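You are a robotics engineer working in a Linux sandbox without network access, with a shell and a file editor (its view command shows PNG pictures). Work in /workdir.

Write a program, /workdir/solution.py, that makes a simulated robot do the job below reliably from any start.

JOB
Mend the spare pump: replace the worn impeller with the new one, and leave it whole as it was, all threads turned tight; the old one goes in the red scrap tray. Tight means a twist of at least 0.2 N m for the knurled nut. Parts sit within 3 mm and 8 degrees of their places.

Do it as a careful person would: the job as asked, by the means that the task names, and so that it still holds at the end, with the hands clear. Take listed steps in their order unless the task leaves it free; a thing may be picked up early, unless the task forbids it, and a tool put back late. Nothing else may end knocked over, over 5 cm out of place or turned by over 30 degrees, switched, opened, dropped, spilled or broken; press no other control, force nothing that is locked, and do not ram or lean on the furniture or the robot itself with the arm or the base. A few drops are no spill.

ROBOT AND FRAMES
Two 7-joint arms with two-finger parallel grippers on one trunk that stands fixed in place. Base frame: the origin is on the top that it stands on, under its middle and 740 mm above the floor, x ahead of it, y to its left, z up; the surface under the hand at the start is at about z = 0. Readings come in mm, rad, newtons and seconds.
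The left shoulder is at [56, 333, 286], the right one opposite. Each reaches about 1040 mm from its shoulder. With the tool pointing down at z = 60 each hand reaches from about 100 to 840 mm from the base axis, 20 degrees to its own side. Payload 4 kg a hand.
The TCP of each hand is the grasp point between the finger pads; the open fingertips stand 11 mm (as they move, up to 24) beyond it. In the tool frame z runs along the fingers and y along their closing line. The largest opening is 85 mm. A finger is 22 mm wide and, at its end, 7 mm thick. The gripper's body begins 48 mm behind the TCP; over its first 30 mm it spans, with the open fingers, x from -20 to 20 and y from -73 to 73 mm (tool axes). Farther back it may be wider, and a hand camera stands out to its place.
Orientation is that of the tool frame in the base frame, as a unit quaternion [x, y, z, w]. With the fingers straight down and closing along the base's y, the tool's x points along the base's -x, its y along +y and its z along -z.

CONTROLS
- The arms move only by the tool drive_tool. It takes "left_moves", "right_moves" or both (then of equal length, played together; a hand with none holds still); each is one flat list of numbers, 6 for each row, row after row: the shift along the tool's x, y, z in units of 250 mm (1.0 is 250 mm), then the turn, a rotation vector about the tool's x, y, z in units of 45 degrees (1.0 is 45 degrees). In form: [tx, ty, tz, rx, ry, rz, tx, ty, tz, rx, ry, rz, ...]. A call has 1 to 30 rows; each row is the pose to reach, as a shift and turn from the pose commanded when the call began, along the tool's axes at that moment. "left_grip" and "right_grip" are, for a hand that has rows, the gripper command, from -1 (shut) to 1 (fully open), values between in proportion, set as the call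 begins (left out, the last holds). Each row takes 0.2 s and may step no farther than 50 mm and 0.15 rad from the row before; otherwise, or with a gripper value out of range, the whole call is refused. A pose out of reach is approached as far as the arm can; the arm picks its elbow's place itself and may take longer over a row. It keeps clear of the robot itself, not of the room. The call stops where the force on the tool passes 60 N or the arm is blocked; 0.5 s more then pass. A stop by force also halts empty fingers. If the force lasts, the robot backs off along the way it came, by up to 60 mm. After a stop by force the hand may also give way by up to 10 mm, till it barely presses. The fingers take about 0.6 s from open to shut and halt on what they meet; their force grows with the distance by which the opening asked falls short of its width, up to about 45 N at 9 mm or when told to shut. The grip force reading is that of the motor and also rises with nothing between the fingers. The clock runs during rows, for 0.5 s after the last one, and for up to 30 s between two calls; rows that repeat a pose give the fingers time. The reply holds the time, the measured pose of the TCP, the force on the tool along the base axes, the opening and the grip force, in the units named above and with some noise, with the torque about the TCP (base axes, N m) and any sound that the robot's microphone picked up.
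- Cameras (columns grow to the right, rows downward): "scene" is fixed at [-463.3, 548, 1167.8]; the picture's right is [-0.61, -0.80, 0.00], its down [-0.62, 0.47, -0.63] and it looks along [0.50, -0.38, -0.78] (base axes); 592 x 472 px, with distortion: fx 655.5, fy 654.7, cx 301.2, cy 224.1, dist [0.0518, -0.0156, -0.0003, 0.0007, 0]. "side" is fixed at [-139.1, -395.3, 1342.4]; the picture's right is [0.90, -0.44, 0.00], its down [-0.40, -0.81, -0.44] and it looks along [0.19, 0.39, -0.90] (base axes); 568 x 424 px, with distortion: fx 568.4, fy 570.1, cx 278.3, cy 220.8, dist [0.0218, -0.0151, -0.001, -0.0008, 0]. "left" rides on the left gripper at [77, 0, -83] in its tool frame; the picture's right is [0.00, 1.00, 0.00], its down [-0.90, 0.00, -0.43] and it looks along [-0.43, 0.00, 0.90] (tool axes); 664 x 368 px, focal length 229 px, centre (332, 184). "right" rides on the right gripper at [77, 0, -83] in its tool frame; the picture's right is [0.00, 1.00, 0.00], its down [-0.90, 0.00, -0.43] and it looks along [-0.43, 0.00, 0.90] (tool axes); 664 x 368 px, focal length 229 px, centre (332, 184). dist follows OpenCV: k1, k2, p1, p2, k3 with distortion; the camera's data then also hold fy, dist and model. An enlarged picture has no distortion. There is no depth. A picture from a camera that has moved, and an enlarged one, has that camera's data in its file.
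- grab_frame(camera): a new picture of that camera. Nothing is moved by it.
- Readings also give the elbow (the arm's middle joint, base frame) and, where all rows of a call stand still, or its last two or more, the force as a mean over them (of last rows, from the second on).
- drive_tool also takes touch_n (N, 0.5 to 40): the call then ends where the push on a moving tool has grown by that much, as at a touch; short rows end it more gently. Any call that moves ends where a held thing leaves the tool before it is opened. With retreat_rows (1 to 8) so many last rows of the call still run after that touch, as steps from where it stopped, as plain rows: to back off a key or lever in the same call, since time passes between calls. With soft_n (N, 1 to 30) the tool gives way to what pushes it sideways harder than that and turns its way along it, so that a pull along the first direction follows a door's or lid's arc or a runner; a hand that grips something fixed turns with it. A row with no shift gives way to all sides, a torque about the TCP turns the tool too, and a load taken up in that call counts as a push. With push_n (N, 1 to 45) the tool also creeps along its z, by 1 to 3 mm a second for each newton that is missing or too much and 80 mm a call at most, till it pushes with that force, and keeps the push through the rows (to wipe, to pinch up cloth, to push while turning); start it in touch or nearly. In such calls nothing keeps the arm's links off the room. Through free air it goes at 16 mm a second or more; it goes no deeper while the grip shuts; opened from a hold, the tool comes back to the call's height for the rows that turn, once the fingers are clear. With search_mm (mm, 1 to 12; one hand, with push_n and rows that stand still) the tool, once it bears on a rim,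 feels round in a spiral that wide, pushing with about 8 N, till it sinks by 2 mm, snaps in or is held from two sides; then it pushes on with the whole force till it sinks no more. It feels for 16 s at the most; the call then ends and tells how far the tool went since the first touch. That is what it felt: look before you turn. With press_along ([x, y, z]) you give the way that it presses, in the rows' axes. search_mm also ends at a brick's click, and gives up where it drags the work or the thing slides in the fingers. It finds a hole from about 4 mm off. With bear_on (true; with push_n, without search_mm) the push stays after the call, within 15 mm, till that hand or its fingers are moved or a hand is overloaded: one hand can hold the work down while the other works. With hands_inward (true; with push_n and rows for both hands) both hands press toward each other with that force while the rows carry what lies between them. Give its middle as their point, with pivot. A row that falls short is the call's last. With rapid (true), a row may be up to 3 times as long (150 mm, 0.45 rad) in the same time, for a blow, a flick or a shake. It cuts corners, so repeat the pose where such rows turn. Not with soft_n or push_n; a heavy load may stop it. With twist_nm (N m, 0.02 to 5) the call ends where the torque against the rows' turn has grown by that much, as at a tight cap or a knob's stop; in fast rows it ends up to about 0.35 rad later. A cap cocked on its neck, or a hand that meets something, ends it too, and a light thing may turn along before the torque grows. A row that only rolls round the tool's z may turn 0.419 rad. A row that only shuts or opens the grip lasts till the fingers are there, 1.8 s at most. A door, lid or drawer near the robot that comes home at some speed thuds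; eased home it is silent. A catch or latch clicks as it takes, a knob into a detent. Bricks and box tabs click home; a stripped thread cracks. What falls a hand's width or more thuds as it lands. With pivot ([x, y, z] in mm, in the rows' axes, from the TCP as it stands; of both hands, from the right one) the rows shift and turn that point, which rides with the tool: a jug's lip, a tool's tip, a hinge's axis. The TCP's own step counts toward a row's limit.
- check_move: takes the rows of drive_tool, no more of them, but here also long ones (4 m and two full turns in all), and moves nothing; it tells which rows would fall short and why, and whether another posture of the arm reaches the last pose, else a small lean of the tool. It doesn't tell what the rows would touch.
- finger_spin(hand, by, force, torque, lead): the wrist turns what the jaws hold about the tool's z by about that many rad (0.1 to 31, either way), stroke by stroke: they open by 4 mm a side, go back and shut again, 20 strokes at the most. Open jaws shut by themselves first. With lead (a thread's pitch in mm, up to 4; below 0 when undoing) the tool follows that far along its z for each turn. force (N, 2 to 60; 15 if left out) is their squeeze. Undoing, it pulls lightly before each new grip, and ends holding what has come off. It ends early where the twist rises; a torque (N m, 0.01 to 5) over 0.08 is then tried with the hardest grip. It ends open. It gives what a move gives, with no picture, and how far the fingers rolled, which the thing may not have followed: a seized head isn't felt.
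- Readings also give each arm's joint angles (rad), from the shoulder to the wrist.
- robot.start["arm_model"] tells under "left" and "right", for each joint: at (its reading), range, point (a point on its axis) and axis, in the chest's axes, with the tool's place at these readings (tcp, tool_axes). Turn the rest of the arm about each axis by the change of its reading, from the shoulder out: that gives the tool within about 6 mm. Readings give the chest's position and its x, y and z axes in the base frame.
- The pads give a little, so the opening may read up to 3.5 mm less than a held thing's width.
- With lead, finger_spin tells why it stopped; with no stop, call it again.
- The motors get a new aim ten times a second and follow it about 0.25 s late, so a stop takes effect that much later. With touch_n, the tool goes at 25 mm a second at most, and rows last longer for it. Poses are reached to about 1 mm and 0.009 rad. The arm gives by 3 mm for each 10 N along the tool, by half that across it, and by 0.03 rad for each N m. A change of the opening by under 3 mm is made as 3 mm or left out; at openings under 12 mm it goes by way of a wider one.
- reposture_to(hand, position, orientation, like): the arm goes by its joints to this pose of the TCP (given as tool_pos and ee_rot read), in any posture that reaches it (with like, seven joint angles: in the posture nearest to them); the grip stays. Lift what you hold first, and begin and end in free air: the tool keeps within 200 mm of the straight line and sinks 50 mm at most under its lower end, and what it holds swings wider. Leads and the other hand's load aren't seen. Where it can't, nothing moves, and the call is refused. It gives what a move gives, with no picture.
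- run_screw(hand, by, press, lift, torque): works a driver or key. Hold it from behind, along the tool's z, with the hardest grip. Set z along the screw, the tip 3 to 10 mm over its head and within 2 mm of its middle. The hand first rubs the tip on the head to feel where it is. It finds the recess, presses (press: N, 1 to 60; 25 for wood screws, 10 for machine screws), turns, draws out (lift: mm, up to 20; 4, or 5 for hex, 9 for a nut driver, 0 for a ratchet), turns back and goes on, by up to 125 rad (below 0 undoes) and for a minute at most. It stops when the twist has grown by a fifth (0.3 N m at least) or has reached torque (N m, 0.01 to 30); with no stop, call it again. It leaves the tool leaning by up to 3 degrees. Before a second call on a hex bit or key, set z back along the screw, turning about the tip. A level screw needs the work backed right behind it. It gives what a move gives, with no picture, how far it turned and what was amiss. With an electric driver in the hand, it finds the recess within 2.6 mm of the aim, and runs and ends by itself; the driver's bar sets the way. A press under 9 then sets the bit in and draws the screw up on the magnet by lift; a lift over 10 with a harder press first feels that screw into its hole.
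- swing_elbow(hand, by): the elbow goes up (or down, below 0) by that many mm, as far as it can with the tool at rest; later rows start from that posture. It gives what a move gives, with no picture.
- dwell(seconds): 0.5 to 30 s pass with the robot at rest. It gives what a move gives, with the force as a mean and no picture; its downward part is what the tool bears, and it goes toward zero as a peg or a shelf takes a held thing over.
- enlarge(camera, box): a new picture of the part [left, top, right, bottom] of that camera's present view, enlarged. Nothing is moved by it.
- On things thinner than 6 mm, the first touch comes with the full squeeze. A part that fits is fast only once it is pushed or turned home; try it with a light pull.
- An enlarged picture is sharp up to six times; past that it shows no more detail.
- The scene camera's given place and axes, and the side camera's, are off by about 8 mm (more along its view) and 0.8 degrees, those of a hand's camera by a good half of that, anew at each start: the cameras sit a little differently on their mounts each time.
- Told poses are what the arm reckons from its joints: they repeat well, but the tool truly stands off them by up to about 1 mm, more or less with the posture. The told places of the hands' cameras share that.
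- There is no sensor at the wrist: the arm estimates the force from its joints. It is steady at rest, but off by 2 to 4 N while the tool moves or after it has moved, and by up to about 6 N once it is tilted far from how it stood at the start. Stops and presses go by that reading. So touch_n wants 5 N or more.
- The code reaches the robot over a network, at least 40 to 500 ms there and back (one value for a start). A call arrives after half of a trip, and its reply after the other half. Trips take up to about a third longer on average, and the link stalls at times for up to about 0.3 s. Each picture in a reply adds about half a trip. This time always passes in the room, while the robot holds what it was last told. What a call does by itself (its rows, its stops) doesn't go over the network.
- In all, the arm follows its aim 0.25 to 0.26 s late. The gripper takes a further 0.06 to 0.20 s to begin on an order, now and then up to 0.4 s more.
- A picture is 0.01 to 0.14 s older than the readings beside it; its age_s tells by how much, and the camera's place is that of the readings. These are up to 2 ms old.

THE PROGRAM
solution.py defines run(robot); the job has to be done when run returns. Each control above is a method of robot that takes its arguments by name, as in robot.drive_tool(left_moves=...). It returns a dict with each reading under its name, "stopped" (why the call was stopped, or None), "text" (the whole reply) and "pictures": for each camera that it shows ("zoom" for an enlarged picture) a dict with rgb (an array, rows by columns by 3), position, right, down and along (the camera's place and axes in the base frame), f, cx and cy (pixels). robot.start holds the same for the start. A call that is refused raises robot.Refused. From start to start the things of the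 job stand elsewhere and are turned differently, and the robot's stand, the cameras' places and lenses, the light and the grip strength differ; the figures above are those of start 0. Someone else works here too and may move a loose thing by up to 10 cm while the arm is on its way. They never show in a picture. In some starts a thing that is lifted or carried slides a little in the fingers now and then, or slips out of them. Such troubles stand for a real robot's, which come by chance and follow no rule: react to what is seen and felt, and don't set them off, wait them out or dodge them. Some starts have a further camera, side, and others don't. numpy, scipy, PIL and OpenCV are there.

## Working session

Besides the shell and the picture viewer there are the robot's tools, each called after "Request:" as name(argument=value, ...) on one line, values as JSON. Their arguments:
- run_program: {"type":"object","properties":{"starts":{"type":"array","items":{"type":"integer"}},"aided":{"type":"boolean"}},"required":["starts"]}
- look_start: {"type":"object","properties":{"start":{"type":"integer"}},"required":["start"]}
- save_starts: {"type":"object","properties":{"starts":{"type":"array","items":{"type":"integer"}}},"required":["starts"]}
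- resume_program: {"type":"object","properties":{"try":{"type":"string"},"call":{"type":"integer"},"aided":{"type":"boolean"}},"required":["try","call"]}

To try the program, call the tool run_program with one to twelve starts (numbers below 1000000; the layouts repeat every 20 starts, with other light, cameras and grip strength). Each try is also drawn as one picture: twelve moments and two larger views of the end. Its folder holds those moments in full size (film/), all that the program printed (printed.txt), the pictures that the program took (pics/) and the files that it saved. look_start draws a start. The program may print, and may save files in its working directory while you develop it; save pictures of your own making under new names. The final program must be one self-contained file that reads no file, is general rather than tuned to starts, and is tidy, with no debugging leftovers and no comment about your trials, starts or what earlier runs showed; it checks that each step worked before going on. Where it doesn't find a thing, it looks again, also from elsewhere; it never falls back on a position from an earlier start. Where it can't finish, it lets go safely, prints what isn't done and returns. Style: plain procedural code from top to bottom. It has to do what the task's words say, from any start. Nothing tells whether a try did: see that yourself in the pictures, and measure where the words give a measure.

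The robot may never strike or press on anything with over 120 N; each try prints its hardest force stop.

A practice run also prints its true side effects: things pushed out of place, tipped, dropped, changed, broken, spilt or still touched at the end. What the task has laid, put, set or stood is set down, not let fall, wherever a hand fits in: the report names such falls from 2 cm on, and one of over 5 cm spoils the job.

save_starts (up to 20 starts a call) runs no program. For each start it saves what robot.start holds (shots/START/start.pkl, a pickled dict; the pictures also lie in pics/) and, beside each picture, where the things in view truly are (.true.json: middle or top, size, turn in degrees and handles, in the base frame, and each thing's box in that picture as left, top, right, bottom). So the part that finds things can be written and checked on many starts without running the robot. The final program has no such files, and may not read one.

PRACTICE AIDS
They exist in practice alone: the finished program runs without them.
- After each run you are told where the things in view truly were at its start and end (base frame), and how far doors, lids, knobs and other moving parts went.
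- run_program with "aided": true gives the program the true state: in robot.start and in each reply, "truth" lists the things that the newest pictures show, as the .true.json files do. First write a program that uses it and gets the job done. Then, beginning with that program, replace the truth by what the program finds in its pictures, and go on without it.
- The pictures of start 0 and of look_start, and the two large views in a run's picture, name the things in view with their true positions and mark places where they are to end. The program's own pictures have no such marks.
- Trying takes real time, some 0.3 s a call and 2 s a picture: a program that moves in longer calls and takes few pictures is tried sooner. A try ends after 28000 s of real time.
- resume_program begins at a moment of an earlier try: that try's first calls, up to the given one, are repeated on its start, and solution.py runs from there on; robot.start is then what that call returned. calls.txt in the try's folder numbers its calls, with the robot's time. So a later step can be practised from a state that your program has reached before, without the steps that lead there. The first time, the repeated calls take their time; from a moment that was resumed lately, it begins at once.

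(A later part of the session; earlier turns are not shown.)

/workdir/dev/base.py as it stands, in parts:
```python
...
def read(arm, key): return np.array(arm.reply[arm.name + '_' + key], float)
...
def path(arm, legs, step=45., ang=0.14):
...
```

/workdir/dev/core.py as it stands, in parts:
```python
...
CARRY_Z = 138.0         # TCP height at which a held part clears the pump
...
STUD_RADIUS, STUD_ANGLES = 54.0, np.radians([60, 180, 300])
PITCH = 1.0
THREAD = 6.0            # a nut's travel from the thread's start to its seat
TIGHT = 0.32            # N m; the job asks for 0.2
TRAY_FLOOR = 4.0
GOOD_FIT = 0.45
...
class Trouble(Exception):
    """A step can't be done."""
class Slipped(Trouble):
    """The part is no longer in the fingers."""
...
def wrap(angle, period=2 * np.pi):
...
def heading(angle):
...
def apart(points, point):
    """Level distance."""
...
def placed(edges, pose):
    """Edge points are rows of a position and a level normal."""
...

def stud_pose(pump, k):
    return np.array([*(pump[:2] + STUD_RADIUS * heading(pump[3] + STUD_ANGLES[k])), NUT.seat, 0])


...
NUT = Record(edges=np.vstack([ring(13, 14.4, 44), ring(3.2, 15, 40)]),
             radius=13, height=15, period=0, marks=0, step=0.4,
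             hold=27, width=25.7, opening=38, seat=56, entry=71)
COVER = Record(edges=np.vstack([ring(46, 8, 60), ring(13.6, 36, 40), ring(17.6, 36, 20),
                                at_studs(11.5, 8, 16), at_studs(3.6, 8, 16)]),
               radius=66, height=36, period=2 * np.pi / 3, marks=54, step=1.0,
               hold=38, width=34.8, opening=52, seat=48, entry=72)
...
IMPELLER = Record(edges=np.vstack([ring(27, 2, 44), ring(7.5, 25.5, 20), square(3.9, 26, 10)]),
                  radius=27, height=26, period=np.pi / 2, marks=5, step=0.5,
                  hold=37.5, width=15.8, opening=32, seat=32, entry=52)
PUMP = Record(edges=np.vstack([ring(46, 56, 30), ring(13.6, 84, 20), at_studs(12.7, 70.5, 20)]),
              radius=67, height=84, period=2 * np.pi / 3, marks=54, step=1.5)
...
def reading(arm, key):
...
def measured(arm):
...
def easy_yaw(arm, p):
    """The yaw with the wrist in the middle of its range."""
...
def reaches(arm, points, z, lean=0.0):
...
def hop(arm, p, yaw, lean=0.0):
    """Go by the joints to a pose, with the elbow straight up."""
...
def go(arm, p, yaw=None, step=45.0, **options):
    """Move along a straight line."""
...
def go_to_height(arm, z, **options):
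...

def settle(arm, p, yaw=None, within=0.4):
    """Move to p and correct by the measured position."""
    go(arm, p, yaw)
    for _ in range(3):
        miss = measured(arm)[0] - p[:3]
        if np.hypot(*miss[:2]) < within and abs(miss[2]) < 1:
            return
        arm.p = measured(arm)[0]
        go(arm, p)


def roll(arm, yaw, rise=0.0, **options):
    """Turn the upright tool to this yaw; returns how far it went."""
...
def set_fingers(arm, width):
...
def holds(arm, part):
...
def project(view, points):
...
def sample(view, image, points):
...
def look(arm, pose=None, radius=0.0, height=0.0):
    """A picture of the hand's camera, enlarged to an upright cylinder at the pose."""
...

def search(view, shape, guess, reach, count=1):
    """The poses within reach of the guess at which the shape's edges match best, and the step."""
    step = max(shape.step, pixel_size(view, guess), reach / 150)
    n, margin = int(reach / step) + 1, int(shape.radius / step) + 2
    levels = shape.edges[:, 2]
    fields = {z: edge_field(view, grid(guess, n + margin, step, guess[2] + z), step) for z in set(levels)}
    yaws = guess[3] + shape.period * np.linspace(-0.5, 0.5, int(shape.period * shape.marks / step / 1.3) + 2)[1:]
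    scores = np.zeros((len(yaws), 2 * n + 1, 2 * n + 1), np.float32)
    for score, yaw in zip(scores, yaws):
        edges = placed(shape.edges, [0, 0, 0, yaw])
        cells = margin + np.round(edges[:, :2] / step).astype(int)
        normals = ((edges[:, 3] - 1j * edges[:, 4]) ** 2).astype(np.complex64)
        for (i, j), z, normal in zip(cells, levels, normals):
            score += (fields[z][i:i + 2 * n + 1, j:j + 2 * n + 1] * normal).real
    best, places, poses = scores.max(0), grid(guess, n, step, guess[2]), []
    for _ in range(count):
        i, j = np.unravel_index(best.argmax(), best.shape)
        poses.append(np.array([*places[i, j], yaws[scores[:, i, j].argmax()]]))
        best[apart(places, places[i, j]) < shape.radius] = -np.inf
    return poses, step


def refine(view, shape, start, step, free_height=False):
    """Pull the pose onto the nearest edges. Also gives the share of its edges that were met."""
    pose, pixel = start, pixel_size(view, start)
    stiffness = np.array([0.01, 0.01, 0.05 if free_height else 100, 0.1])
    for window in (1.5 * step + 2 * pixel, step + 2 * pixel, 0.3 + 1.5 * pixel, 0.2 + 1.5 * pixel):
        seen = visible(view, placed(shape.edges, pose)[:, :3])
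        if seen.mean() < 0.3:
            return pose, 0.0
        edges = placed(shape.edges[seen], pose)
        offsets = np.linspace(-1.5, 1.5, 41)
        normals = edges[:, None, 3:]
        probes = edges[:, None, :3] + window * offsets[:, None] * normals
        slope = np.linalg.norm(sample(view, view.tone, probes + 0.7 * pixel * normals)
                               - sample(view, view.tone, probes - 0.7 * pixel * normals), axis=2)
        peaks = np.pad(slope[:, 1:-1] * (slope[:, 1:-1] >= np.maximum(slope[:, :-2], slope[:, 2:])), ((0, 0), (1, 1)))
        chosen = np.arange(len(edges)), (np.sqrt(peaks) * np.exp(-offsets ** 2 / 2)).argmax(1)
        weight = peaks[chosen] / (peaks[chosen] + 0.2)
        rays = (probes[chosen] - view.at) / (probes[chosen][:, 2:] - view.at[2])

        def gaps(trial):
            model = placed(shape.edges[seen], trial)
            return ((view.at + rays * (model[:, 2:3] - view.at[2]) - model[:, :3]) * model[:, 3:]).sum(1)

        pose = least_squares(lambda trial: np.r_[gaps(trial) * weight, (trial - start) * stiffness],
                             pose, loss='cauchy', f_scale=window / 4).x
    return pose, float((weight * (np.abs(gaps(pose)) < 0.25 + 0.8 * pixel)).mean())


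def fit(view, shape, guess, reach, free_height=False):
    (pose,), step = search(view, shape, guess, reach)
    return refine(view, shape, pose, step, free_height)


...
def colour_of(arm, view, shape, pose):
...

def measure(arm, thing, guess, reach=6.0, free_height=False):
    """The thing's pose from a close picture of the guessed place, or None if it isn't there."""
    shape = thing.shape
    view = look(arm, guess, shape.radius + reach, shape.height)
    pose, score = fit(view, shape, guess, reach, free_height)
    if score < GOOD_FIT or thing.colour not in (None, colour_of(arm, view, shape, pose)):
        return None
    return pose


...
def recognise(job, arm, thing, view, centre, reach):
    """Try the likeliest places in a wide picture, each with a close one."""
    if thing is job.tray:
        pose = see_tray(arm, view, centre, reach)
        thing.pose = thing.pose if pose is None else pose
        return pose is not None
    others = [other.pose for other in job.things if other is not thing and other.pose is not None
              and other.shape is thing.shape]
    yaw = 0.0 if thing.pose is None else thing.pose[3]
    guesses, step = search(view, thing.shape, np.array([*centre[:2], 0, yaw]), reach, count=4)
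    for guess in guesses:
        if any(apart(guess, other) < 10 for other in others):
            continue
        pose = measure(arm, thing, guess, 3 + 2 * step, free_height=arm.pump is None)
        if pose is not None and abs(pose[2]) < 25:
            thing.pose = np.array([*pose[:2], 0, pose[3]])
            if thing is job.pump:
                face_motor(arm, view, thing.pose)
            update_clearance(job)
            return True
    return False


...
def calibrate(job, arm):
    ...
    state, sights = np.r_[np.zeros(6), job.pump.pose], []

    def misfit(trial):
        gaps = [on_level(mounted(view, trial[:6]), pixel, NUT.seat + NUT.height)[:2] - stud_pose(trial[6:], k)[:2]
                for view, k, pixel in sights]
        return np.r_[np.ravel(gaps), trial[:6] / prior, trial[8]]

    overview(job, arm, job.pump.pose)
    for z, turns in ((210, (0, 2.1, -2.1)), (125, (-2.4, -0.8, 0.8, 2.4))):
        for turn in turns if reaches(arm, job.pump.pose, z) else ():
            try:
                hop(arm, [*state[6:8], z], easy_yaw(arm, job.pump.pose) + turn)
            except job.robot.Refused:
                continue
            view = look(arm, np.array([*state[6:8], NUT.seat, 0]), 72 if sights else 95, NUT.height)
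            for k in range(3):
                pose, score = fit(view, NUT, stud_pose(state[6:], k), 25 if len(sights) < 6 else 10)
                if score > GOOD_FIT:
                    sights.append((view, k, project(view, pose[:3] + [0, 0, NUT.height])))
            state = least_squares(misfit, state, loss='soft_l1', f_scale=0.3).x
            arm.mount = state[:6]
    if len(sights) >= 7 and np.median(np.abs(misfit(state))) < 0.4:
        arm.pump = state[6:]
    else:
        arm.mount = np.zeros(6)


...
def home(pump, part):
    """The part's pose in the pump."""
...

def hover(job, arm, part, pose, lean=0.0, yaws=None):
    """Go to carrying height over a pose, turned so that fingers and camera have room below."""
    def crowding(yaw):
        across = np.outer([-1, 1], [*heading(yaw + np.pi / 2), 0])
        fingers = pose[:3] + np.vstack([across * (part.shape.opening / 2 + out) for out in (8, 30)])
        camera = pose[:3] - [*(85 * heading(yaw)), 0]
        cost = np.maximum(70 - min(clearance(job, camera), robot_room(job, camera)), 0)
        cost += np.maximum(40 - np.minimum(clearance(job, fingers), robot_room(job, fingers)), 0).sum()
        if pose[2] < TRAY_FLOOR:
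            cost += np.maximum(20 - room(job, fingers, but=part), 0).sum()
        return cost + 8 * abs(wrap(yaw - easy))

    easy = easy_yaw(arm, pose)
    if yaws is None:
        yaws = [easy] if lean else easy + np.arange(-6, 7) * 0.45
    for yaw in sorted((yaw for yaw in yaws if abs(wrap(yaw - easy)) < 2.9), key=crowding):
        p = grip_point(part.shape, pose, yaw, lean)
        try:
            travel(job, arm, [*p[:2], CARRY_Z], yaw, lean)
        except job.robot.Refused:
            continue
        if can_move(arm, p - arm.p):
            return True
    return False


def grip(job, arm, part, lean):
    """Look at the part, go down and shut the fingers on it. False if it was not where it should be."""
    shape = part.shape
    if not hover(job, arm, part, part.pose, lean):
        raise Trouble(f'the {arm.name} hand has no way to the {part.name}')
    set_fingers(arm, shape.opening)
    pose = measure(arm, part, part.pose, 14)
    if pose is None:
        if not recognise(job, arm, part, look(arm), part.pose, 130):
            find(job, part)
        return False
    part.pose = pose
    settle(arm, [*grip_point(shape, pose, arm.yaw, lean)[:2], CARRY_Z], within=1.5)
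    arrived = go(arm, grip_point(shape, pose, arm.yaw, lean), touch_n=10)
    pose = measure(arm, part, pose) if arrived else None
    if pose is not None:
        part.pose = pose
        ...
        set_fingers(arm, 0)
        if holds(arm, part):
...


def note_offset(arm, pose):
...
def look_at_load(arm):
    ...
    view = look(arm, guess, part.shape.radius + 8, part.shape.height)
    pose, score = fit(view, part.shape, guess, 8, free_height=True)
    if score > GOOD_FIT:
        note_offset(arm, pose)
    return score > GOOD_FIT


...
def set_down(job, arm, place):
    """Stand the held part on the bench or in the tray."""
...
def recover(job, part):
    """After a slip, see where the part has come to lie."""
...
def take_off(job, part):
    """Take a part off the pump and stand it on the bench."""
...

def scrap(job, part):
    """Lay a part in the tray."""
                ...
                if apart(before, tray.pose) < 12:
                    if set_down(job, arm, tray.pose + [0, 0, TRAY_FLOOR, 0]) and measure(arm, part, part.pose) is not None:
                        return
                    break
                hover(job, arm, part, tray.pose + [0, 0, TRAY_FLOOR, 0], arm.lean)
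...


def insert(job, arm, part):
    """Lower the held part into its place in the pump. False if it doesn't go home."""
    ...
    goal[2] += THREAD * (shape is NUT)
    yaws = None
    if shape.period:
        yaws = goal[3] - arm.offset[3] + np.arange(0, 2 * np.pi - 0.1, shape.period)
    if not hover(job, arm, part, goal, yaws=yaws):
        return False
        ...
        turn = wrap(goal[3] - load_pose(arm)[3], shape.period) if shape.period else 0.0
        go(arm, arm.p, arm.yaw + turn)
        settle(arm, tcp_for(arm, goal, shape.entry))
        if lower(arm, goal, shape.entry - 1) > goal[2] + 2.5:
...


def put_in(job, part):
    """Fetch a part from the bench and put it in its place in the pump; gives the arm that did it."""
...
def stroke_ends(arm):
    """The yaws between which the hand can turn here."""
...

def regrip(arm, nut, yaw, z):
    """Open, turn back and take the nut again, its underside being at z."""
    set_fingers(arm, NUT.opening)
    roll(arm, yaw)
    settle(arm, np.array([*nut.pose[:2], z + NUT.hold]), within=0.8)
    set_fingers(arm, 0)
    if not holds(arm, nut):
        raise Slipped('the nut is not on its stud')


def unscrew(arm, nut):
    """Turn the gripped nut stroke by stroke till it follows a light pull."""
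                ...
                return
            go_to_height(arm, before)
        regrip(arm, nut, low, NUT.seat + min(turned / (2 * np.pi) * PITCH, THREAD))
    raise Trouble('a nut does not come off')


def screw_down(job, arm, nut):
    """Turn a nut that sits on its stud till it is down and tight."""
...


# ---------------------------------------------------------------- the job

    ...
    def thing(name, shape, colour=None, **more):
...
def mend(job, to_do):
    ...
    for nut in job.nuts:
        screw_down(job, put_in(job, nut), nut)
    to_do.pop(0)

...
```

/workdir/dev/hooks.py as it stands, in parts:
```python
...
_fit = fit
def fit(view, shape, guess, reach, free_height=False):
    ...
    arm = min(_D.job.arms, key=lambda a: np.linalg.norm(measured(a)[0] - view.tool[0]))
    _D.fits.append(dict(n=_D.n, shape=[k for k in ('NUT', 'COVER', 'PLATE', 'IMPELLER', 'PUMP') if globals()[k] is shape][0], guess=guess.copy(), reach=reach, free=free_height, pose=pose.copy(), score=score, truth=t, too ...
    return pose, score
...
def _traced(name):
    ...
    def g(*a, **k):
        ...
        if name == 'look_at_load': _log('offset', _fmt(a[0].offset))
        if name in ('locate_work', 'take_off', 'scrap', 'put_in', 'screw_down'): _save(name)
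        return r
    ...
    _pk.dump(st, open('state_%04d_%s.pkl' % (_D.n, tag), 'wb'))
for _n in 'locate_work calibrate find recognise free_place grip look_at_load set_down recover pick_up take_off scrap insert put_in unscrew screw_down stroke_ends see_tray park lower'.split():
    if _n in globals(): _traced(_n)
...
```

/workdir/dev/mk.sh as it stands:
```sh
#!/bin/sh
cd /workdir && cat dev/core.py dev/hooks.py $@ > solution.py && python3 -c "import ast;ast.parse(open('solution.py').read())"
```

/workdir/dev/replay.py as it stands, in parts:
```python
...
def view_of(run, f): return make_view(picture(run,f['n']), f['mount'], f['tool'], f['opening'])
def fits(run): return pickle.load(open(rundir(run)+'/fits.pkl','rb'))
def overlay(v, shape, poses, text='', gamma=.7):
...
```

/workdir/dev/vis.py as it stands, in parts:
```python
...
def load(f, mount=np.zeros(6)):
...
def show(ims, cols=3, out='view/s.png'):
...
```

View /workdir/runs/015_start10/film.png

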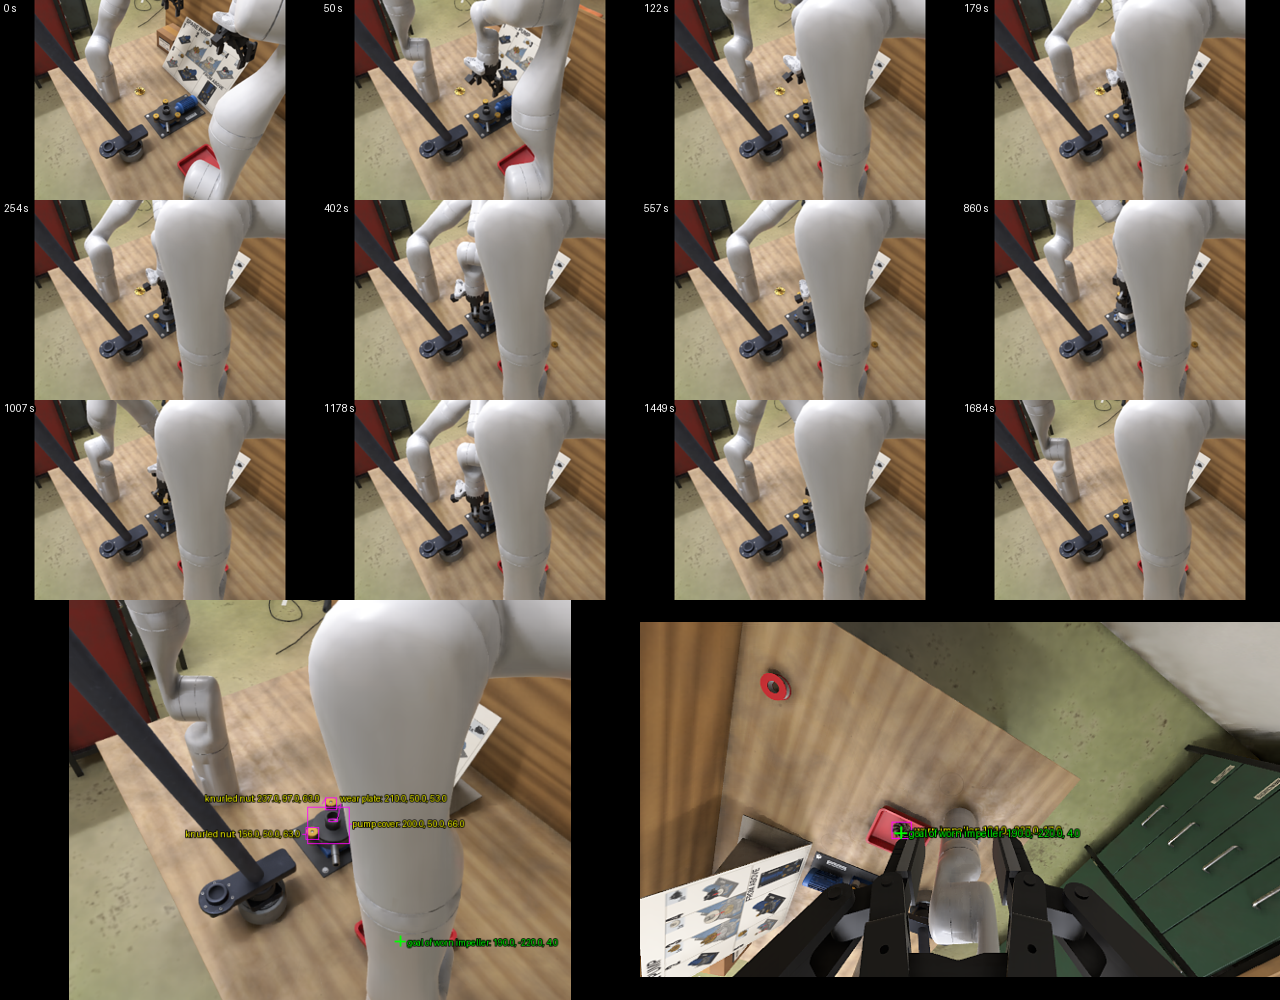

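```bash
cd /workdir && awk '$1>=470 && $1<=590' runs/015_start10/log.txt | cut -c1-230 | awk 'NR<=22 || NR>=95'
```

```text
 470  904.9    . l drive [0.0 0.0 0.0 0.0]  -> [237.4  96.1 104.2] y127.0 F [-0.4 -0.2  0.6] T0.05 w26.0 j-0.0/-0.0  
 471  905.7    . l drive [ 0.1 -0.3  6.3  0.0]  -> [238.2  96.4  97.8] y127.0 F [-0.1  0.5  0.5] T0.04 w26.0 j-0.0/-0.0  
 471  905.7    > lower left [236.9 95.7 62.0 0.0] 70
 472  906.6     . l drive [0.0 0.0 1.0 0.0] {'touch_n': 10} -> [237.8  96.4  96.3] y127.0 F [-0.1 -0.4  0.7] T-0.06 w26.0 j-0.0/-0.0  
 473  908.4     . l drive [ 0.0  0.0 13.0  0.0] {'touch_n': 6} -> [237.0  96.6  88.3] y127.0 F [-0.4 -0.9  1.3] T0.05 w25.6 j-0.0/-0.0 stopped in row 6 (left hand): the force on the tool changed by as much as was asked; the comman
 473  908.4    < lower 61.54392398616879
 473  908.4   < insert True
 474  909.5   . l drive [0.0 0.0 0.0 0.0] {'left_grip': -0.11} -> [237.8  95.9  88.2] y127.0 F [-0.2 -0.1  1.8] T0.00 w38.4 j-0.0/-0.0  
 475  910.5   . l drive [ -0.0  -0.1 -49.7   0.0]  -> [237.6  96.7 138.8] y127.0 F [ 0.4 -1.0 -0.3] T-0.14 w38.4 j-0.1/-0.0  
 476  910.5   fit nut guess [235.9 96.1 61.5 -151.9] -> [236.0 96.2 61.6 -147.9] score 0.84 z err [-1.0 -0.8 -0.4 0.0] tilt 0
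 476  910.5   colour brass 0.17 -0.01 0.42
 476  910.5  < put_in left
 476  910.5  > screw_down  left knurled nut
 477  913.4   . l drive [ 0.7  0.6 49.0 -0.0] {'touch_n': 10} -> [238.3  95.4  89.1] y127.0 F [-1.1 -0.7  0.1] T-0.01 w38.4 j-0.0/-0.0  
 477  913.4   > stroke_ends left
 479  913.4   < stroke_ends [np.float64(-0.283020001308147), np.float64(4.716979998691853)]
 480  914.5   . l drive [0.0 0.0 0.0 0.0] {'left_grip': -0.11} -> [238.2  95.5  89.2] y127.0 F [-1.2 -0.7  0.4] T-0.01 w38.4 j-0.0/-0.0  
 481  917.1   . l drive [   0.0    0.0   -0.0 -143.2]  -> [238.1  95.0  89.5] y-89.5 F [ 1.0 -0.5  0.7] T-0.14 w38.4 j0.7/-1.9  
 482  918.0   . l drive [ 0.0  0.0  0.0 -0.0]  -> [238.0  95.1  89.3] y-89.8 F [ 0.8 -0.2  0.7] T-0.11 w38.4 j0.7/-1.9  
 483  918.8   . l drive [ 0.6 -1.1  0.3 -0.0]  -> [237.0  95.6  89.2] y-89.8 F [ 0.6 -1.0  0.4] T-0.08 w38.4 j0.7/-1.9  
 484  920.0   . l drive [0.0 0.0 0.0 0.0] {'left_grip': -1.0} -> [237.2  95.6  89.3] y-89.8 F [ 1.2 -0.8  0.4] T-0.10 w25.3 j0.7/-1.9  
 485  924.6   . l drive [  0.0   0.0   0.8 286.5] {'twist_nm': 0.45} -> [237.8  95.9  88.6] y-16.3 F [3.9 2.8 0.6] T-0.13 w25.3 j-1.3/1.4  
 558 1048.3   . l drive [  0.0   0.0   0.8 286.5] {'twist_nm': 0.45} -> [237.6  96.0  81.1] y166.2 F [2.1 0.0 0.6] T-0.01 w25.6 j-0.1/-0.8 stopped in row 6 (left hand): the torque grew by the amount asked; the commanded pose is no
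 559 1049.4   . l drive [0.0 0.0 0.0 0.0] {'left_grip': -0.11} -> [236.8  96.7  80.9] y166.3 F [ 1.0 -0.7  0.1] T-0.01 w38.0 j-0.1/-0.8  
 560 1050.2   . l drive [0.0 0.0 0.0 0.0] {'left_grip': -0.11} -> [236.9  96.7  80.9] y166.3 F [ 1.0 -0.7  0.1] T0.00 w38.0 j-0.1/-0.8  
 561 1052.5   . l drive [   0.0    0.0   -0.0 -104.0]  -> [236.9  96.4  81.1] y-89.5 F [-0.3  0.2  0.4] T0.02 w38.0 j0.4/-2.1  
 562 1053.3   . l drive [-0.3 -0.7 -1.9  0.0]  -> [236.1  95.8  83.0] y-89.7 F [0.4 0.0 1.1] T-0.11 w38.0 j0.4/-2.1  
 563 1054.2   . l drive [-0.1  0.8  0.0 -0.0]  -> [236.8  95.8  82.8] y-89.7 F [-0.4 -0.5  1.0] T-0.02 w38.0 j0.4/-2.1  
 564 1055.2   . l drive [0.0 0.0 0.0 0.0] {'left_grip': -1.0} -> [237.2  95.8  82.9] y-89.7 F [1.6 0.2 1.4] T-0.16 w25.6 j0.4/-2.1  
 565 1056.8   . l drive [  0.0   0.0   0.8 286.5] {'twist_nm': 0.45} -> [236.9  95.7  82.4] y-134.8 F [ 1.5 -0.2  0.7] T-0.12 w25.6 j0.2/-1.5 stopped in row 3 (left hand): the torque grew by the amount asked; the commanded pose is
 566 1057.8   . l drive [0.0 0.0 0.0 0.0] {'left_grip': -0.11} -> [236.9  95.7  82.4] y-134.7 F [ 0.7  0.2 -0.1] T-0.03 w38.4 j0.2/-1.5  
 567 1058.7   . l drive [0.0 0.0 0.0 0.0] {'left_grip': -0.11} -> [236.9  95.7  82.4] y-134.7 F [0.7 0.2 0.0] T-0.02 w38.4 j0.2/-1.5  
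 568 1059.8   . l drive [  0.0   0.0  -0.0 -45.1]  -> [237.2  95.7  82.7] y-89.0 F [ 0.5 -0.5  0.6] T0.01 w38.4 j0.8/-1.8  
 569 1060.7   . l drive [-0.0  0.0 -0.6  0.0]  -> [237.5  95.7  82.6] y-89.4 F [ 0.4 -0.4  0.9] T-0.02 w38.4 j0.8/-1.8  
 570 1062.1   . l drive [0.0 0.0 0.0 0.0] {'left_grip': -1.0} -> [237.4  95.6  82.7] y-89.5 F [ 0.5 -1.7  1.2] T0.05 w26.0 j0.8/-1.8  
 571 1063.6   . l drive [  0.0   0.0   0.8 286.5] {'twist_nm': 0.45} -> [236.7  95.3  81.2] y-133.8 F [-0.2  0.5  0.0] T-0.15 w25.6 j0.2/-1.5 stopped in row 3 (left hand): the torque grew by the amount asked; the commanded pose is
 572 1064.8   . l drive [0.0 0.0 0.0 0.0] {'left_grip': -0.11} -> [236.7  95.3  81.2] y-133.8 F [-0.2  0.3  0.1] T-0.07 w38.0 j0.2/-1.5  
 573 1065.7   . l drive [0.0 0.0 0.0 0.0] {'left_grip': -0.11} -> [236.7  95.3  81.2] y-133.8 F [-0.2  0.4  0.1] T-0.07 w38.0 j0.2/-1.5  
 574 1066.8   . l drive [  0.0   0.0  -0.0 -44.1]  -> [236.8  95.4  81.2] y-89.4 F [-0.6 -0.2  0.8] T0.02 w38.0 j0.8/-1.8  
 575 1067.7   . l drive [ 0.4  0.2 -1.8  0.0]  -> [236.8  95.4  83.4] y-89.6 F [ 0.6 -0.3  0.9] T-0.12 w38.0 j0.8/-1.8  
 576 1068.7   . l drive [0.0 0.0 0.0 0.0] {'left_grip': -1.0} -> [237.2  95.7  83.1] y-89.6 F [2.6 0.4 1.9] T-0.21 w26.0 j0.8/-1.8  
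 577 1069.9   . l drive [  0.0   0.0   0.8 286.5] {'twist_nm': 0.45} -> [237.5  96.2  81.2] y-106.8 F [ 2.6 -0.6  0.9] T-0.16 w25.6 j0.6/-1.7 stopped in row 2 (left hand): the torque grew by the amount asked; the commanded pose is
 578 1071.1   . l drive [0.0 0.0 0.0 0.0] {'left_grip': -0.11} -> [237.5  96.1  82.4] y-106.3 F [0.8 0.4 1.6] T-0.04 w38.4 j0.6/-1.7  
 579 1072.0   . l drive [0.0 0.0 0.0 0.0] {'left_grip': -0.11} -> [237.5  96.2  82.3] y-106.3 F [0.8 0.4 1.6] T-0.04 w38.4 j0.6/-1.7  
 580 1072.8   . l drive [  0.0   0.0  -0.0 -17.1]  -> [238.1  96.5  82.4] y-88.9 F [ 0.6 -0.4  0.0] T-0.02 w38.4 j0.7/-1.9  
 581 1073.7   . l drive [-0.5 -0.6 -1.8 -0.0]  -> [236.2  96.4  84.5] y-89.2 F [ 0.0 -0.1  0.4] T-0.11 w38.4 j0.7/-1.9  
 582 1074.5   . l drive [-0.7  0.7  1.5  0.0]  -> [237.3  95.7  82.9] y-89.1 F [ 0.9 -0.8  1.3] T0.03 w38.4 j0.7/-1.9  
 583 1075.6   . l drive [0.0 0.0 0.0 0.0] {'left_grip': -1.0} -> [237.2  95.7  83.1] y-89.2 F [ 0.2 -0.4  4.1] T-0.10 w26.0 j0.7/-1.9  
 584 1082.2   . l drive [  0.0   0.0   0.8 286.5] {'twist_nm': 0.45} -> [237.6  96.1  81.5] y-15.1 F [-2.3  1.6  0.4] T0.47 w25.6 j-1.3/1.3  
 585 1083.4   . l drive [0.0 0.0 0.0 0.0] {'left_grip': -0.11} -> [237.8  95.5  82.3] y-15.9 F [ 0.5 -1.0 -0.4] T-0.07 w38.0 j-1.3/1.4  
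 586 1084.5   . l drive [ -0.0  -0.0 -55.8   0.0]  -> [237.8  95.0 137.8] y-15.9 F [ 0.5 -0.7 -0.3] T-0.03 w38.0 j-1.4/1.5  
 587 1087.0   . l drive [   0.0    0.0   -0.0 -143.2]  -> [236.7  95.1 138.2] y127.9 F [ 0.9 -0.9 -0.7] T-0.03 w38.0 j0.5/0.2  
 588 1087.0   fit nut guess [236.9 95.7 56.0 0.0] -> [236.2 96.0 56.1 7.2] score 0.85 z err [-0.8 -1.0 0.1 0.0] tilt 0
 588 1087.0   colour brass 0.23 -0.07 0.42
 588 1087.0  > put_in  knurled nut
 588 1087.0   > pick_up  knurled nut [155.3 50.0 56.0 0.0]
 588 1087.0    > grip  left knurled nut 0.0
 589 1090.0     . l repos   -> [267.9 191.6 137.8] y120.7 F [ 0.8 -1.8  0.2] T0.02 w38.0 j0.0/0.5  
```

```bash
cd /workdir && cp dev/core.py dev/core_v1.py && python3 - <<'EOF'
import re
s=open('dev/core.py').read()
def rep(a,b,n=1):
    global s
    assert s.count(a)==n,(s.count(a),a)
    s=s.replace(a,b)

# yaw limits and fixed yaw for round things
rep('''def search(view, shape, guess, reach, count=1):
    """The poses within reach of the guess at which the shape's edges match best, and the step."""''',
'''def search(view, shape, guess, reach, turn=np.pi, count=1):
    """The poses within reach and turn of the guess at which the shape's edges match best, and the step."""''')
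rep('''    yaws = guess[3] + shape.period * np.linspace(-0.5, 0.5, int(shape.period * shape.marks / step / 1.3) + 2)[1:]
''','''    turn = min(turn, shape.period / 2)
    yaws = guess[3] + np.linspace(-turn, turn, 2 * int(np.ceil(turn * shape.marks / step / 1.3)) + 1)
''')
rep('''0.05 if free_height else 100, 0.1])''','''0.05 if free_height else 100, 0.1 if shape.period else 1000])''')
rep('''def fit(view, shape, guess, reach, free_height=False):
    (pose,), step = search(view, shape, guess, reach)
''','''def fit(view, shape, guess, reach, turn=np.pi, free_height=False):
    (pose,), step = search(view, shape, guess, reach, turn)
''')
rep('''def measure(arm, thing, guess, reach=6.0, free_height=False):''','''def measure(arm, thing, guess, reach=6.0, turn=0.25, free_height=False):''')
rep('''    pose, score = fit(view, shape, guess, reach, free_height)
    if score < GOOD_FIT or thing.colour not in (None, colour_of(arm, view, shape, pose)):
        return None
    return pose
''','''    pose, score = fit(view, shape, guess, reach, turn, free_height)
    if score < GOOD_FIT or thing.colour not in (None, colour_of(arm, view, shape, pose)):
        return None
    if shape is IMPELLER and turn > shape.period:
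        pose[3] = max(pose[3] + shape.period * np.arange(4),
                      key=lambda yaw: refine(view, VANES, np.r_[pose[:3], yaw], 0.0)[1])
    return pose
''')
rep('''pose = measure(arm, thing, guess, 3 + 2 * step, free_height=arm.pump is None)''',
    '''pose = measure(arm, thing, guess, 3 + 2 * step, np.pi, free_height=arm.pump is None)''')
rep('''    pose = measure(arm, part, part.pose, 14)''','''    pose = measure(arm, part, part.pose, 14, np.pi)''')
rep('''def stud_pose(pump, k):''','''def vanes(count, z):
    """Both flanks of the impeller's curved vanes."""
    radii = np.arange(14.0, 26.0, 2.0)
    angles = 0.846 + 0.049 * (radii - 14)
    middle, normal = (radii * heading(angles)).T, heading(angles + np.arctan(0.049 * radii) + np.pi / 2).T
    flanks = np.vstack([np.c_[middle + side * normal, np.full(6, z), normal, np.zeros(6)] for side in (-0.9, 0.9)])
    return np.vstack([placed(flanks, [0, 0, 0, k * 2 * np.pi / count]) for k in range(count)])


def stud_pose(pump, k):''')
rep('''PUMP = Record(''','''VANES = Record(edges=vanes(7, 10), period=0)
PUMP = Record(''')

# settle: no needless moves
rep('''    """Move to p and correct by the measured position."""
    go(arm, p, yaw)
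    for _ in range(3):
        miss = measured(arm)[0] - p[:3]
        if np.hypot(*miss[:2]) < within and abs(miss[2]) < 1:
            return
        arm.p = measured(arm)[0]
        go(arm, p)
''','''    """Move till the measured position is p."""
    for _ in range(4):
        miss = measured(arm)[0] - p[:3]
        if np.hypot(*miss[:2]) < within and abs(miss[2]) < 1.2:
            return
        arm.p = measured(arm)[0]
        go(arm, p)
''')
rep('def settle(arm, p, yaw=None, within=0.4):','def settle(arm, p, within=0.4):')

# calibration
rep('''    for z, turns in ((210, (0, 2.1, -2.1)), (125, (-2.4, -0.8, 0.8, 2.4))):
        for turn in turns if reaches(arm, job.pump.pose, z) else ():
            try:
                hop(arm, [*state[6:8], z], easy_yaw(arm, job.pump.pose) + turn)
            except job.robot.Refused:
                continue
            view = look(arm, np.array([*state[6:8], NUT.seat, 0]), 72 if sights else 95, NUT.height)
            for k in range(3):
                pose, score = fit(view, NUT, stud_pose(state[6:], k), 25 if len(sights) < 6 else 10)
                if score > GOOD_FIT:
                    sights.append((view, k, project(view, pose[:3] + [0, 0, NUT.height])))
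            state = least_squares(misfit, state, loss='soft_l1', f_scale=0.3).x
            arm.mount = state[:6]
''','''    for stud, z, turn in ((None, 210, 0), (None, 210, 2.1), (None, 210, -2.1), (None, 125, -2.1), (None, 125, 2.1),
                          (0, 125, 0), (1, 125, 0), (2, 125, 0)):
        over = state[6:] if stud is None else stud_pose(state[6:], stud)
        if not reaches(arm, over, z):
            continue
        try:
            hop(arm, [*over[:2], z], easy_yaw(arm, over) + turn)
        except job.robot.Refused:
            continue
        view = look(arm, np.array([*state[6:8], NUT.seat, 0]), 72 if sights else 95, NUT.height)
        for k in range(3):
            pose, score = fit(view, NUT, stud_pose(state[6:], k), 25 if len(sights) < 6 else 10)
            if score > GOOD_FIT:
                sights.append((view, k, project(view, pose[:3] + [0, 0, NUT.height])))
        state = least_squares(misfit, state, loss='soft_l1', f_scale=0.3, x_scale='jac').x
        arm.mount = state[:6]
''')

# hover: preferred yaws
rep('''def hover(job, arm, part, pose, lean=0.0, yaws=None):
    """Go to carrying height over a pose, turned so that fingers and camera have room below."""
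    def crowding(yaw):''','''def hover(job, arm, part, pose, lean=0.0, yaws=None):
    """Go to carrying height over a pose, at the first of the yaws that is in reach,
    or else turned so that fingers and camera have room below."""
    def crowding(yaw):''')
rep('''    if yaws is None:
        yaws = [easy] if lean else easy + np.arange(-6, 7) * 0.45
    for yaw in sorted((yaw for yaw in yaws if abs(wrap(yaw - easy)) < 2.9), key=crowding):
        p = grip_point''','''    if yaws is None:
        yaws = [easy] if lean else easy + np.arange(-6, 7) * 0.45
        if part.shape is COVER and not arm.load and not lean:
            yaws = pose[3] + STUD_ANGLES  # the camera then sees two of its three ears
        yaws = sorted(yaws, key=crowding)
    for yaw in yaws:
        if abs(wrap(yaw - easy)) > 2.9:
            continue
        p = grip_point''')
rep('''    pose, score = fit(view, part.shape, guess, 8, free_height=True)
    if score > GOOD_FIT:
        note_offset(arm, pose)
    return score > GOOD_FIT
''','''    pose, score = fit(view, part.shape, guess, 8, 0.25, free_height=True)
    if score > GOOD_FIT and abs(pose[2] - guess[2]) < 10:
        note_offset(arm, pose)
''')
rep('''    yaws = None
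    if shape.period:
        yaws = goal[3] - arm.offset[3] + np.arange(0, 2 * np.pi - 0.1, shape.period)
    if not hover''','''    yaws = None
    if shape is not NUT:
        yaws = goal[3] - arm.offset[3] + (shape.period or 0.5) * np.array([0, 1, -1, 2])
    if not hover''')
rep('''        go(arm, arm.p, arm.yaw + turn)
        settle''','''        if abs(turn) > 0.005:
            go(arm, arm.p, arm.yaw + turn)
        settle''')

# tray check
rep('''                    if set_down(job, arm, tray.pose + [0, 0, TRAY_FLOOR, 0]) and measure(arm, part, part.pose) is not None:
                        return
                    break''','''                    if set_down(job, arm, tray.pose + [0, 0, TRAY_FLOOR, 0]) and lies_in_tray(job, arm, part):
                        return
                    break''')
rep('''def scrap(job, part):''','''def lies_in_tray(job, arm, part):
    return (measure(arm, part, part.pose) is not None and recognise(job, arm, job.tray, look(arm), part.pose, 120)
            and apart(part.pose, job.tray.pose) < 35)


def scrap(job, part):''')

# nuts
a=s.index('def regrip'); b=s.index('def unscrew')
s=s[:a]+'''def regrip(arm, nut, yaw, z):
    """Turn the open hand back and take the nut again, its underside being at z."""
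    roll(arm, yaw)
    settle(arm, np.array([*nut.pose[:2], z + NUT.hold]), within=0.8)
    set_fingers(arm, 0)
    if not holds(arm, nut):
        raise Slipped('the nut is not on its stud')


'''+s[b:]
rep('''            go_to_height(arm, before)
        regrip(''','''            go_to_height(arm, before)
        set_fingers(arm, NUT.opening)
        regrip(''')
a=s.index('def screw_down'); b=s.index('# ---------------------------------------------------------------- the job')
s=s[:a]+'''def screw_down(arm, nut):
    """Turn a nut that sits on its stud till it holds a twist. False if it isn't down and tight then."""
    nut.pose = home(arm.pump, nut)
    go(arm, nut.pose[:3] + [0, 0, THREAD + NUT.hold], touch_n=10)
    low, high = stroke_ends(arm)
    middle, turned, twist, snug = arm.yaw, 0.0, 0.0, False
    while turned < 70 and twist < TIGHT:
        regrip(arm, nut, middle if snug else high, NUT.seat + max(THREAD - turned / (2 * np.pi) * PITCH, 0))
        if snug:
            roll(arm, middle - 0.4)
        else:
            turned += max(-roll(arm, low, (low - high) / (2 * np.pi) * PITCH, twist_nm=0.45), 1.0)
        snug = bool(arm.reply['stopped'])
        loaded = reading(arm, 'wrist_torque')[2]
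        set_fingers(arm, NUT.opening)
        twist = loaded - reading(arm, 'wrist_torque')[2]
    go_to_height(arm, CARRY_Z)
    roll(arm, middle)
    pose = measure(arm, nut, nut.pose, free_height=True)
    return twist >= TIGHT and pose is not None and pose[2] < NUT.seat + 2.5


def fasten(job, nut):
    """Put a nut on its stud and tighten it; one that jams or doesn't take is put on afresh."""
    for _ in range(3):
        arm = put_in(job, nut)
        try:
            if screw_down(arm, nut):
                return
            take_off(job, nut)
        except Slipped:
            recover(job, nut)
    raise Trouble('a nut could not be turned tight')


'''+s[b:]
rep('''        screw_down(job, put_in(job, nut), nut)''','''        fasten(job, nut)''')
open('dev/core.py','w').write(s)

h=open('dev/hooks.py').read()
h=h.replace('''def fit(view, shape, guess, reach, free_height=False):
    pose, score = _fit(view, shape, guess, reach, free_height)''','''def fit(view, shape, guess, reach, turn=np.pi, free_height=False):
    pose, score = _fit(view, shape, guess, reach, turn, free_height)''')
h=h.replace("reach=reach, free=","reach=reach, turn=turn, free=")
h=h.replace("'screw_down'): _save","'fasten'): _save").replace("screw_down stroke_ends see_tray park lower","screw_down fasten see_tray lower lies_in_tray")
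open('dev/hooks.py','w').write(h)
EOF
cat > dev/t_refit.py <<'EOF'
import sys; sys.path.insert(0,'/workdir/dev')
from replay import *
run=sys.argv[1]
for f in fits(run):
    shape=getattr(core,f['shape'])
    if f['n']<50 or (f['shape']=='NUT' and not f['free']): continue
    v=view_of(run,f)
    turn=f.get('turn',0.25 if f['reach']<10 else np.pi)
    p,s=fit(v,shape,f['guess'],f['reach'],turn,f['free'])
    t=f['truth'][0] if f['truth'] else p*0
    d=p-t; d[3]=np.degrees(wrap(d[3],shape.period)) if shape.period else 0
    ex=''
    if shape is IMPELLER:
        sc=[refine(v,VANES,np.r_[p[:3],p[3]+k*np.pi/2],0.0)[1] for k in range(4)]
        ex='vanes %s -> yaw err %.0f'%(np.round(np.array(sc)*100).astype(int),np.degrees(wrap(p[3]+np.argmax(sc)*np.pi/2-t[3])))
    print(f['n'],f['shape'],'held'*f['held'],'z'*f['free'],'%.2f'%s,'err',d,ex)
EOF
python3 dev/t_refit.py 015_start10
```

```text
120 NUT held z 0.81 err [-1.1 -1.4  1.6  0. ] 
191 NUT held z 0.82 err [-0.3 -1.1  1.3  0. ] 
269 NUT held z 0.86 err [-1.4 -0.7  0.9  0. ] 
281 COVER   0.74 err [-1.  -0.5 -0.  -0.7] 
284 COVER   0.75 err [-0.8 -0.7 -0.  -0.5] 
292 COVER held z 0.81 err [-0.8 -0.3  0.2 -0.8] 
304 PLATE   0.89 err [-1.2 -0.4  0.   0. ] 
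307 PLATE   0.78 err [-0.8 -1.  -0.   0. ] 
315 PLATE held z 0.75 err [-0.5 -1.1  1.5  0. ] 
325 IMPELLER   0.79 err [-0.8 -0.8  0.  -0.9] vanes [63 62 68 60] -> yaw err 179
328 IMPELLER   0.70 err [-0.9 -0.7  0.  -0.8] vanes [45 58 57 51] -> yaw err 89
340 IMPELLER held z 0.83 err [-1.  -1.6  1.4 -0.7] vanes [41 62 55 50] -> yaw err 89
345 IMPELLER   0.80 err [-1.  -0.6  0.  -0.3] vanes [57 61 62 56] -> yaw err 180
352 IMPELLER   0.78 err [-0.3 -1.2  0.  -0.1] vanes [53 52 44 43] -> yaw err 90
355 IMPELLER   0.79 err [-0.4 -1.1  0.  -0.2] vanes [53 50 46 57] -> yaw err -0
361 IMPELLER held z 0.84 err [ 0.2 -0.   2.2  0. ] vanes [55 42 45 53] -> yaw err 90
363 IMPELLER held z 0.80 err [ 1.4 -0.3  1.8 -0.1] vanes [60 35 45 48] -> yaw err 90
373 IMPELLER  z 0.80 err [-0.6 -0.7  0.7  0.1] vanes [56 60 54 45] -> yaw err -180
379 PLATE   0.73 err [-0.9 -0.3  0.   0. ] 
382 PLATE   0.70 err [-1.1  0.2  0.   0. ] 
390 PLATE held z 0.75 err [0.1 0.2 1.6 0. ] 
392 PLATE held z 0.75 err [-0.2 -0.4  1.4  0. ] 
399 PLATE  z 0.71 err [-0.6 -0.3  1.4  0. ] 
403 PLATE   0.75 err [-0.5  0.   1.3  0. ] 
406 PLATE   0.58 err [-0.5 -0.3  1.3  0. ] 
412 PLATE held z 0.71 err [-0.  -0.1  0.9  0. ] 
414 PLATE held z 0.75 err [-0.   0.2  2.   0. ] 
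424 PLATE  z 0.68 err [ 0.2 -1.2  1.3  0. ] 
430 COVER   0.84 err [-0.4  0.5  0.  -0.6] 
433 COVER   0.87 err [-0.3  0.2 -0.  -0.7] 
441 COVER held z 0.79 err [-1.6 -0.8  0.  -0.7] 
443 COVER held z 0.54 err [-0.8 -0.2 -0.5 47.6] 
450 COVER  z 0.78 err [-0.9 -0.2 -1.5 -1. ] 
467 NUT held z 0.84 err [-0.5 -1.4  1.5  0. ] 
469 NUT held z 0.82 err [-0.2 -1.   1.3  0. ] 
476 NUT  z 0.87 err [-0.6 -1.3  0.9  0. ] 
588 NUT  z 0.87 err [-0.6 -1.3  1.   0. ] 
601 NUT held z 0.85 err [-0.1 -1.8  2.6  0. ] 
603 NUT held z 0.85 err [-0.8 -1.6  2.5  0. ] 
610 NUT  z 0.89 err [-0.9 -1.1  0.8  0. ] 
827 NUT  z 0.89 err [-0.9 -1.2  1.   0. ] 
840 NUT held z 0.86 err [ 0.1 -1.2  1.3  0. ] 
842 NUT held z 0.86 err [-0.4 -1.6  1.9  0. ] 
852 NUT  z 0.88 err [-0.6 -1.1  1.2  0. ] 
1002 NUT  z 0.90 err [-0.8 -0.8  0.9  0. ] 
```

```bash
cd /workdir && cat > dev/t_vane.py <<'EOF'
import sys; sys.path.insert(0,'/workdir/dev')
from replay import *
run='015_start10'; ims=[]
for f in fits(run):
    if f['n'] in (325,328,352,355,361,373):
        v=view_of(run,f); p,s=fit(v,IMPELLER,f['guess'],f['reach'],np.pi,f['free'])
        p[3]=f['truth'][0][3]
        ims.append(overlay(v,VANES,[p],str(f['n'])))
show(ims,3,'/workdir/view/s.png')
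EOF
python3 dev/t_vane.py; python3 - <<'EOF'
import json,glob
f=sorted(glob.glob('/workdir/shots/10/pics/*scene*.true.json'))[0]
for t in json.load(open(f)):
    if 'impeller' in t['name']: print(t)
EOF
```

```text
Traceback (most recent call last):
  File "<stdin>", line 4, in <module>
TypeError: string indices must be integers, not 'str'
```

View /workdir/view/s.png

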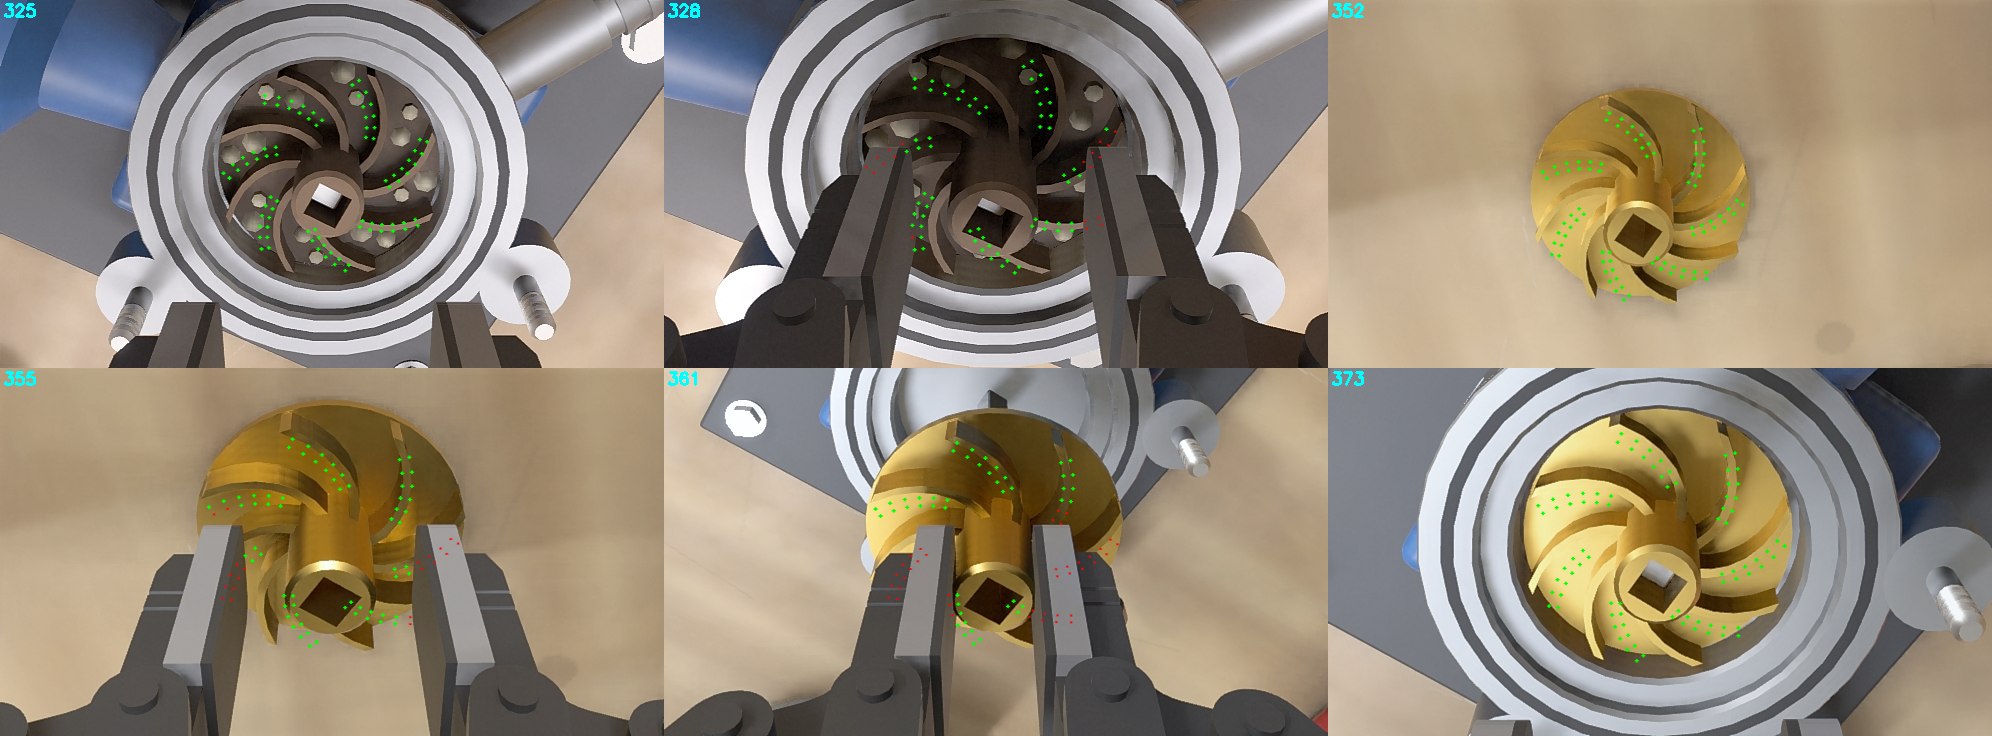

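```bash
cd /workdir && cat > dev/t_vane.py <<'EOF'
import sys; sys.path.insert(0,'/workdir/dev')
from replay import *
run='015_start10'; ims=[]
for f in fits(run):
    if f['n'] in (325,352,373):
        v=view_of(run,f); p,s=fit(v,IMPELLER,f['guess'],f['reach'],np.pi,False) if f['n']!=373 else fit(v,IMPELLER,np.r_[f['guess'][:2],32,f['guess'][3]],5)
        yaw=f['truth'][0][3]
        rows_=[]
        for z in (8,10):
            r,a=np.meshgrid(np.arange(8,28,.125),np.radians(np.arange(0,360,.25)),indexing='ij')
            P=np.dstack([p[0]+r*np.cos(a+yaw),p[1]+r*np.sin(a+yaw),np.full(r.shape,p[2]+z)])
            im=sample(v,v.rgb,P); im=(255*(im/im.max())**.6).astype(np.uint8).copy()
            for d in range(0,360,20): cv2.putText(im,str(d),(d*4,10),0,.35,(0,255,0),1); im[:14,d*4]=(0,255,0)
            for rr in (10,14,18,22,26): im[(rr-8)*8,::8]=(255,0,0)
            ims.append(im)
cv2.imwrite('view/s.png',np.vstack(ims)[...,::-1])
EOF
python3 dev/t_vane.py; python3 - <<'EOF'
import json,glob
f=sorted(glob.glob('/workdir/shots/10/pics/*scene*.true.json'))[0]
j=json.load(open(f)); print(j.keys())
for t in j['things'] if 'things' in j else []:
    if 'impeller' in t['name']: print(t)
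EOF
```

```text
dict_keys(['time_s', 'things'])
{'name': 'new impeller', 'centre': [199.0, 274.0, 13.0], 'size': [54.0, 54.0, 26.0], 'yaw': 133.0, 'tilt': 0, 'foot_top_z': [0.0, 26.0], 'box': [236, 204, 261, 225]}
{'name': 'worn impeller', 'centre': [210.0, 50.0, 45.0], 'size': [54.0, 54.0, 26.0], 'yaw': -90.0, 'tilt': 0, 'foot_top_z': [32.0, 58.0]}
```

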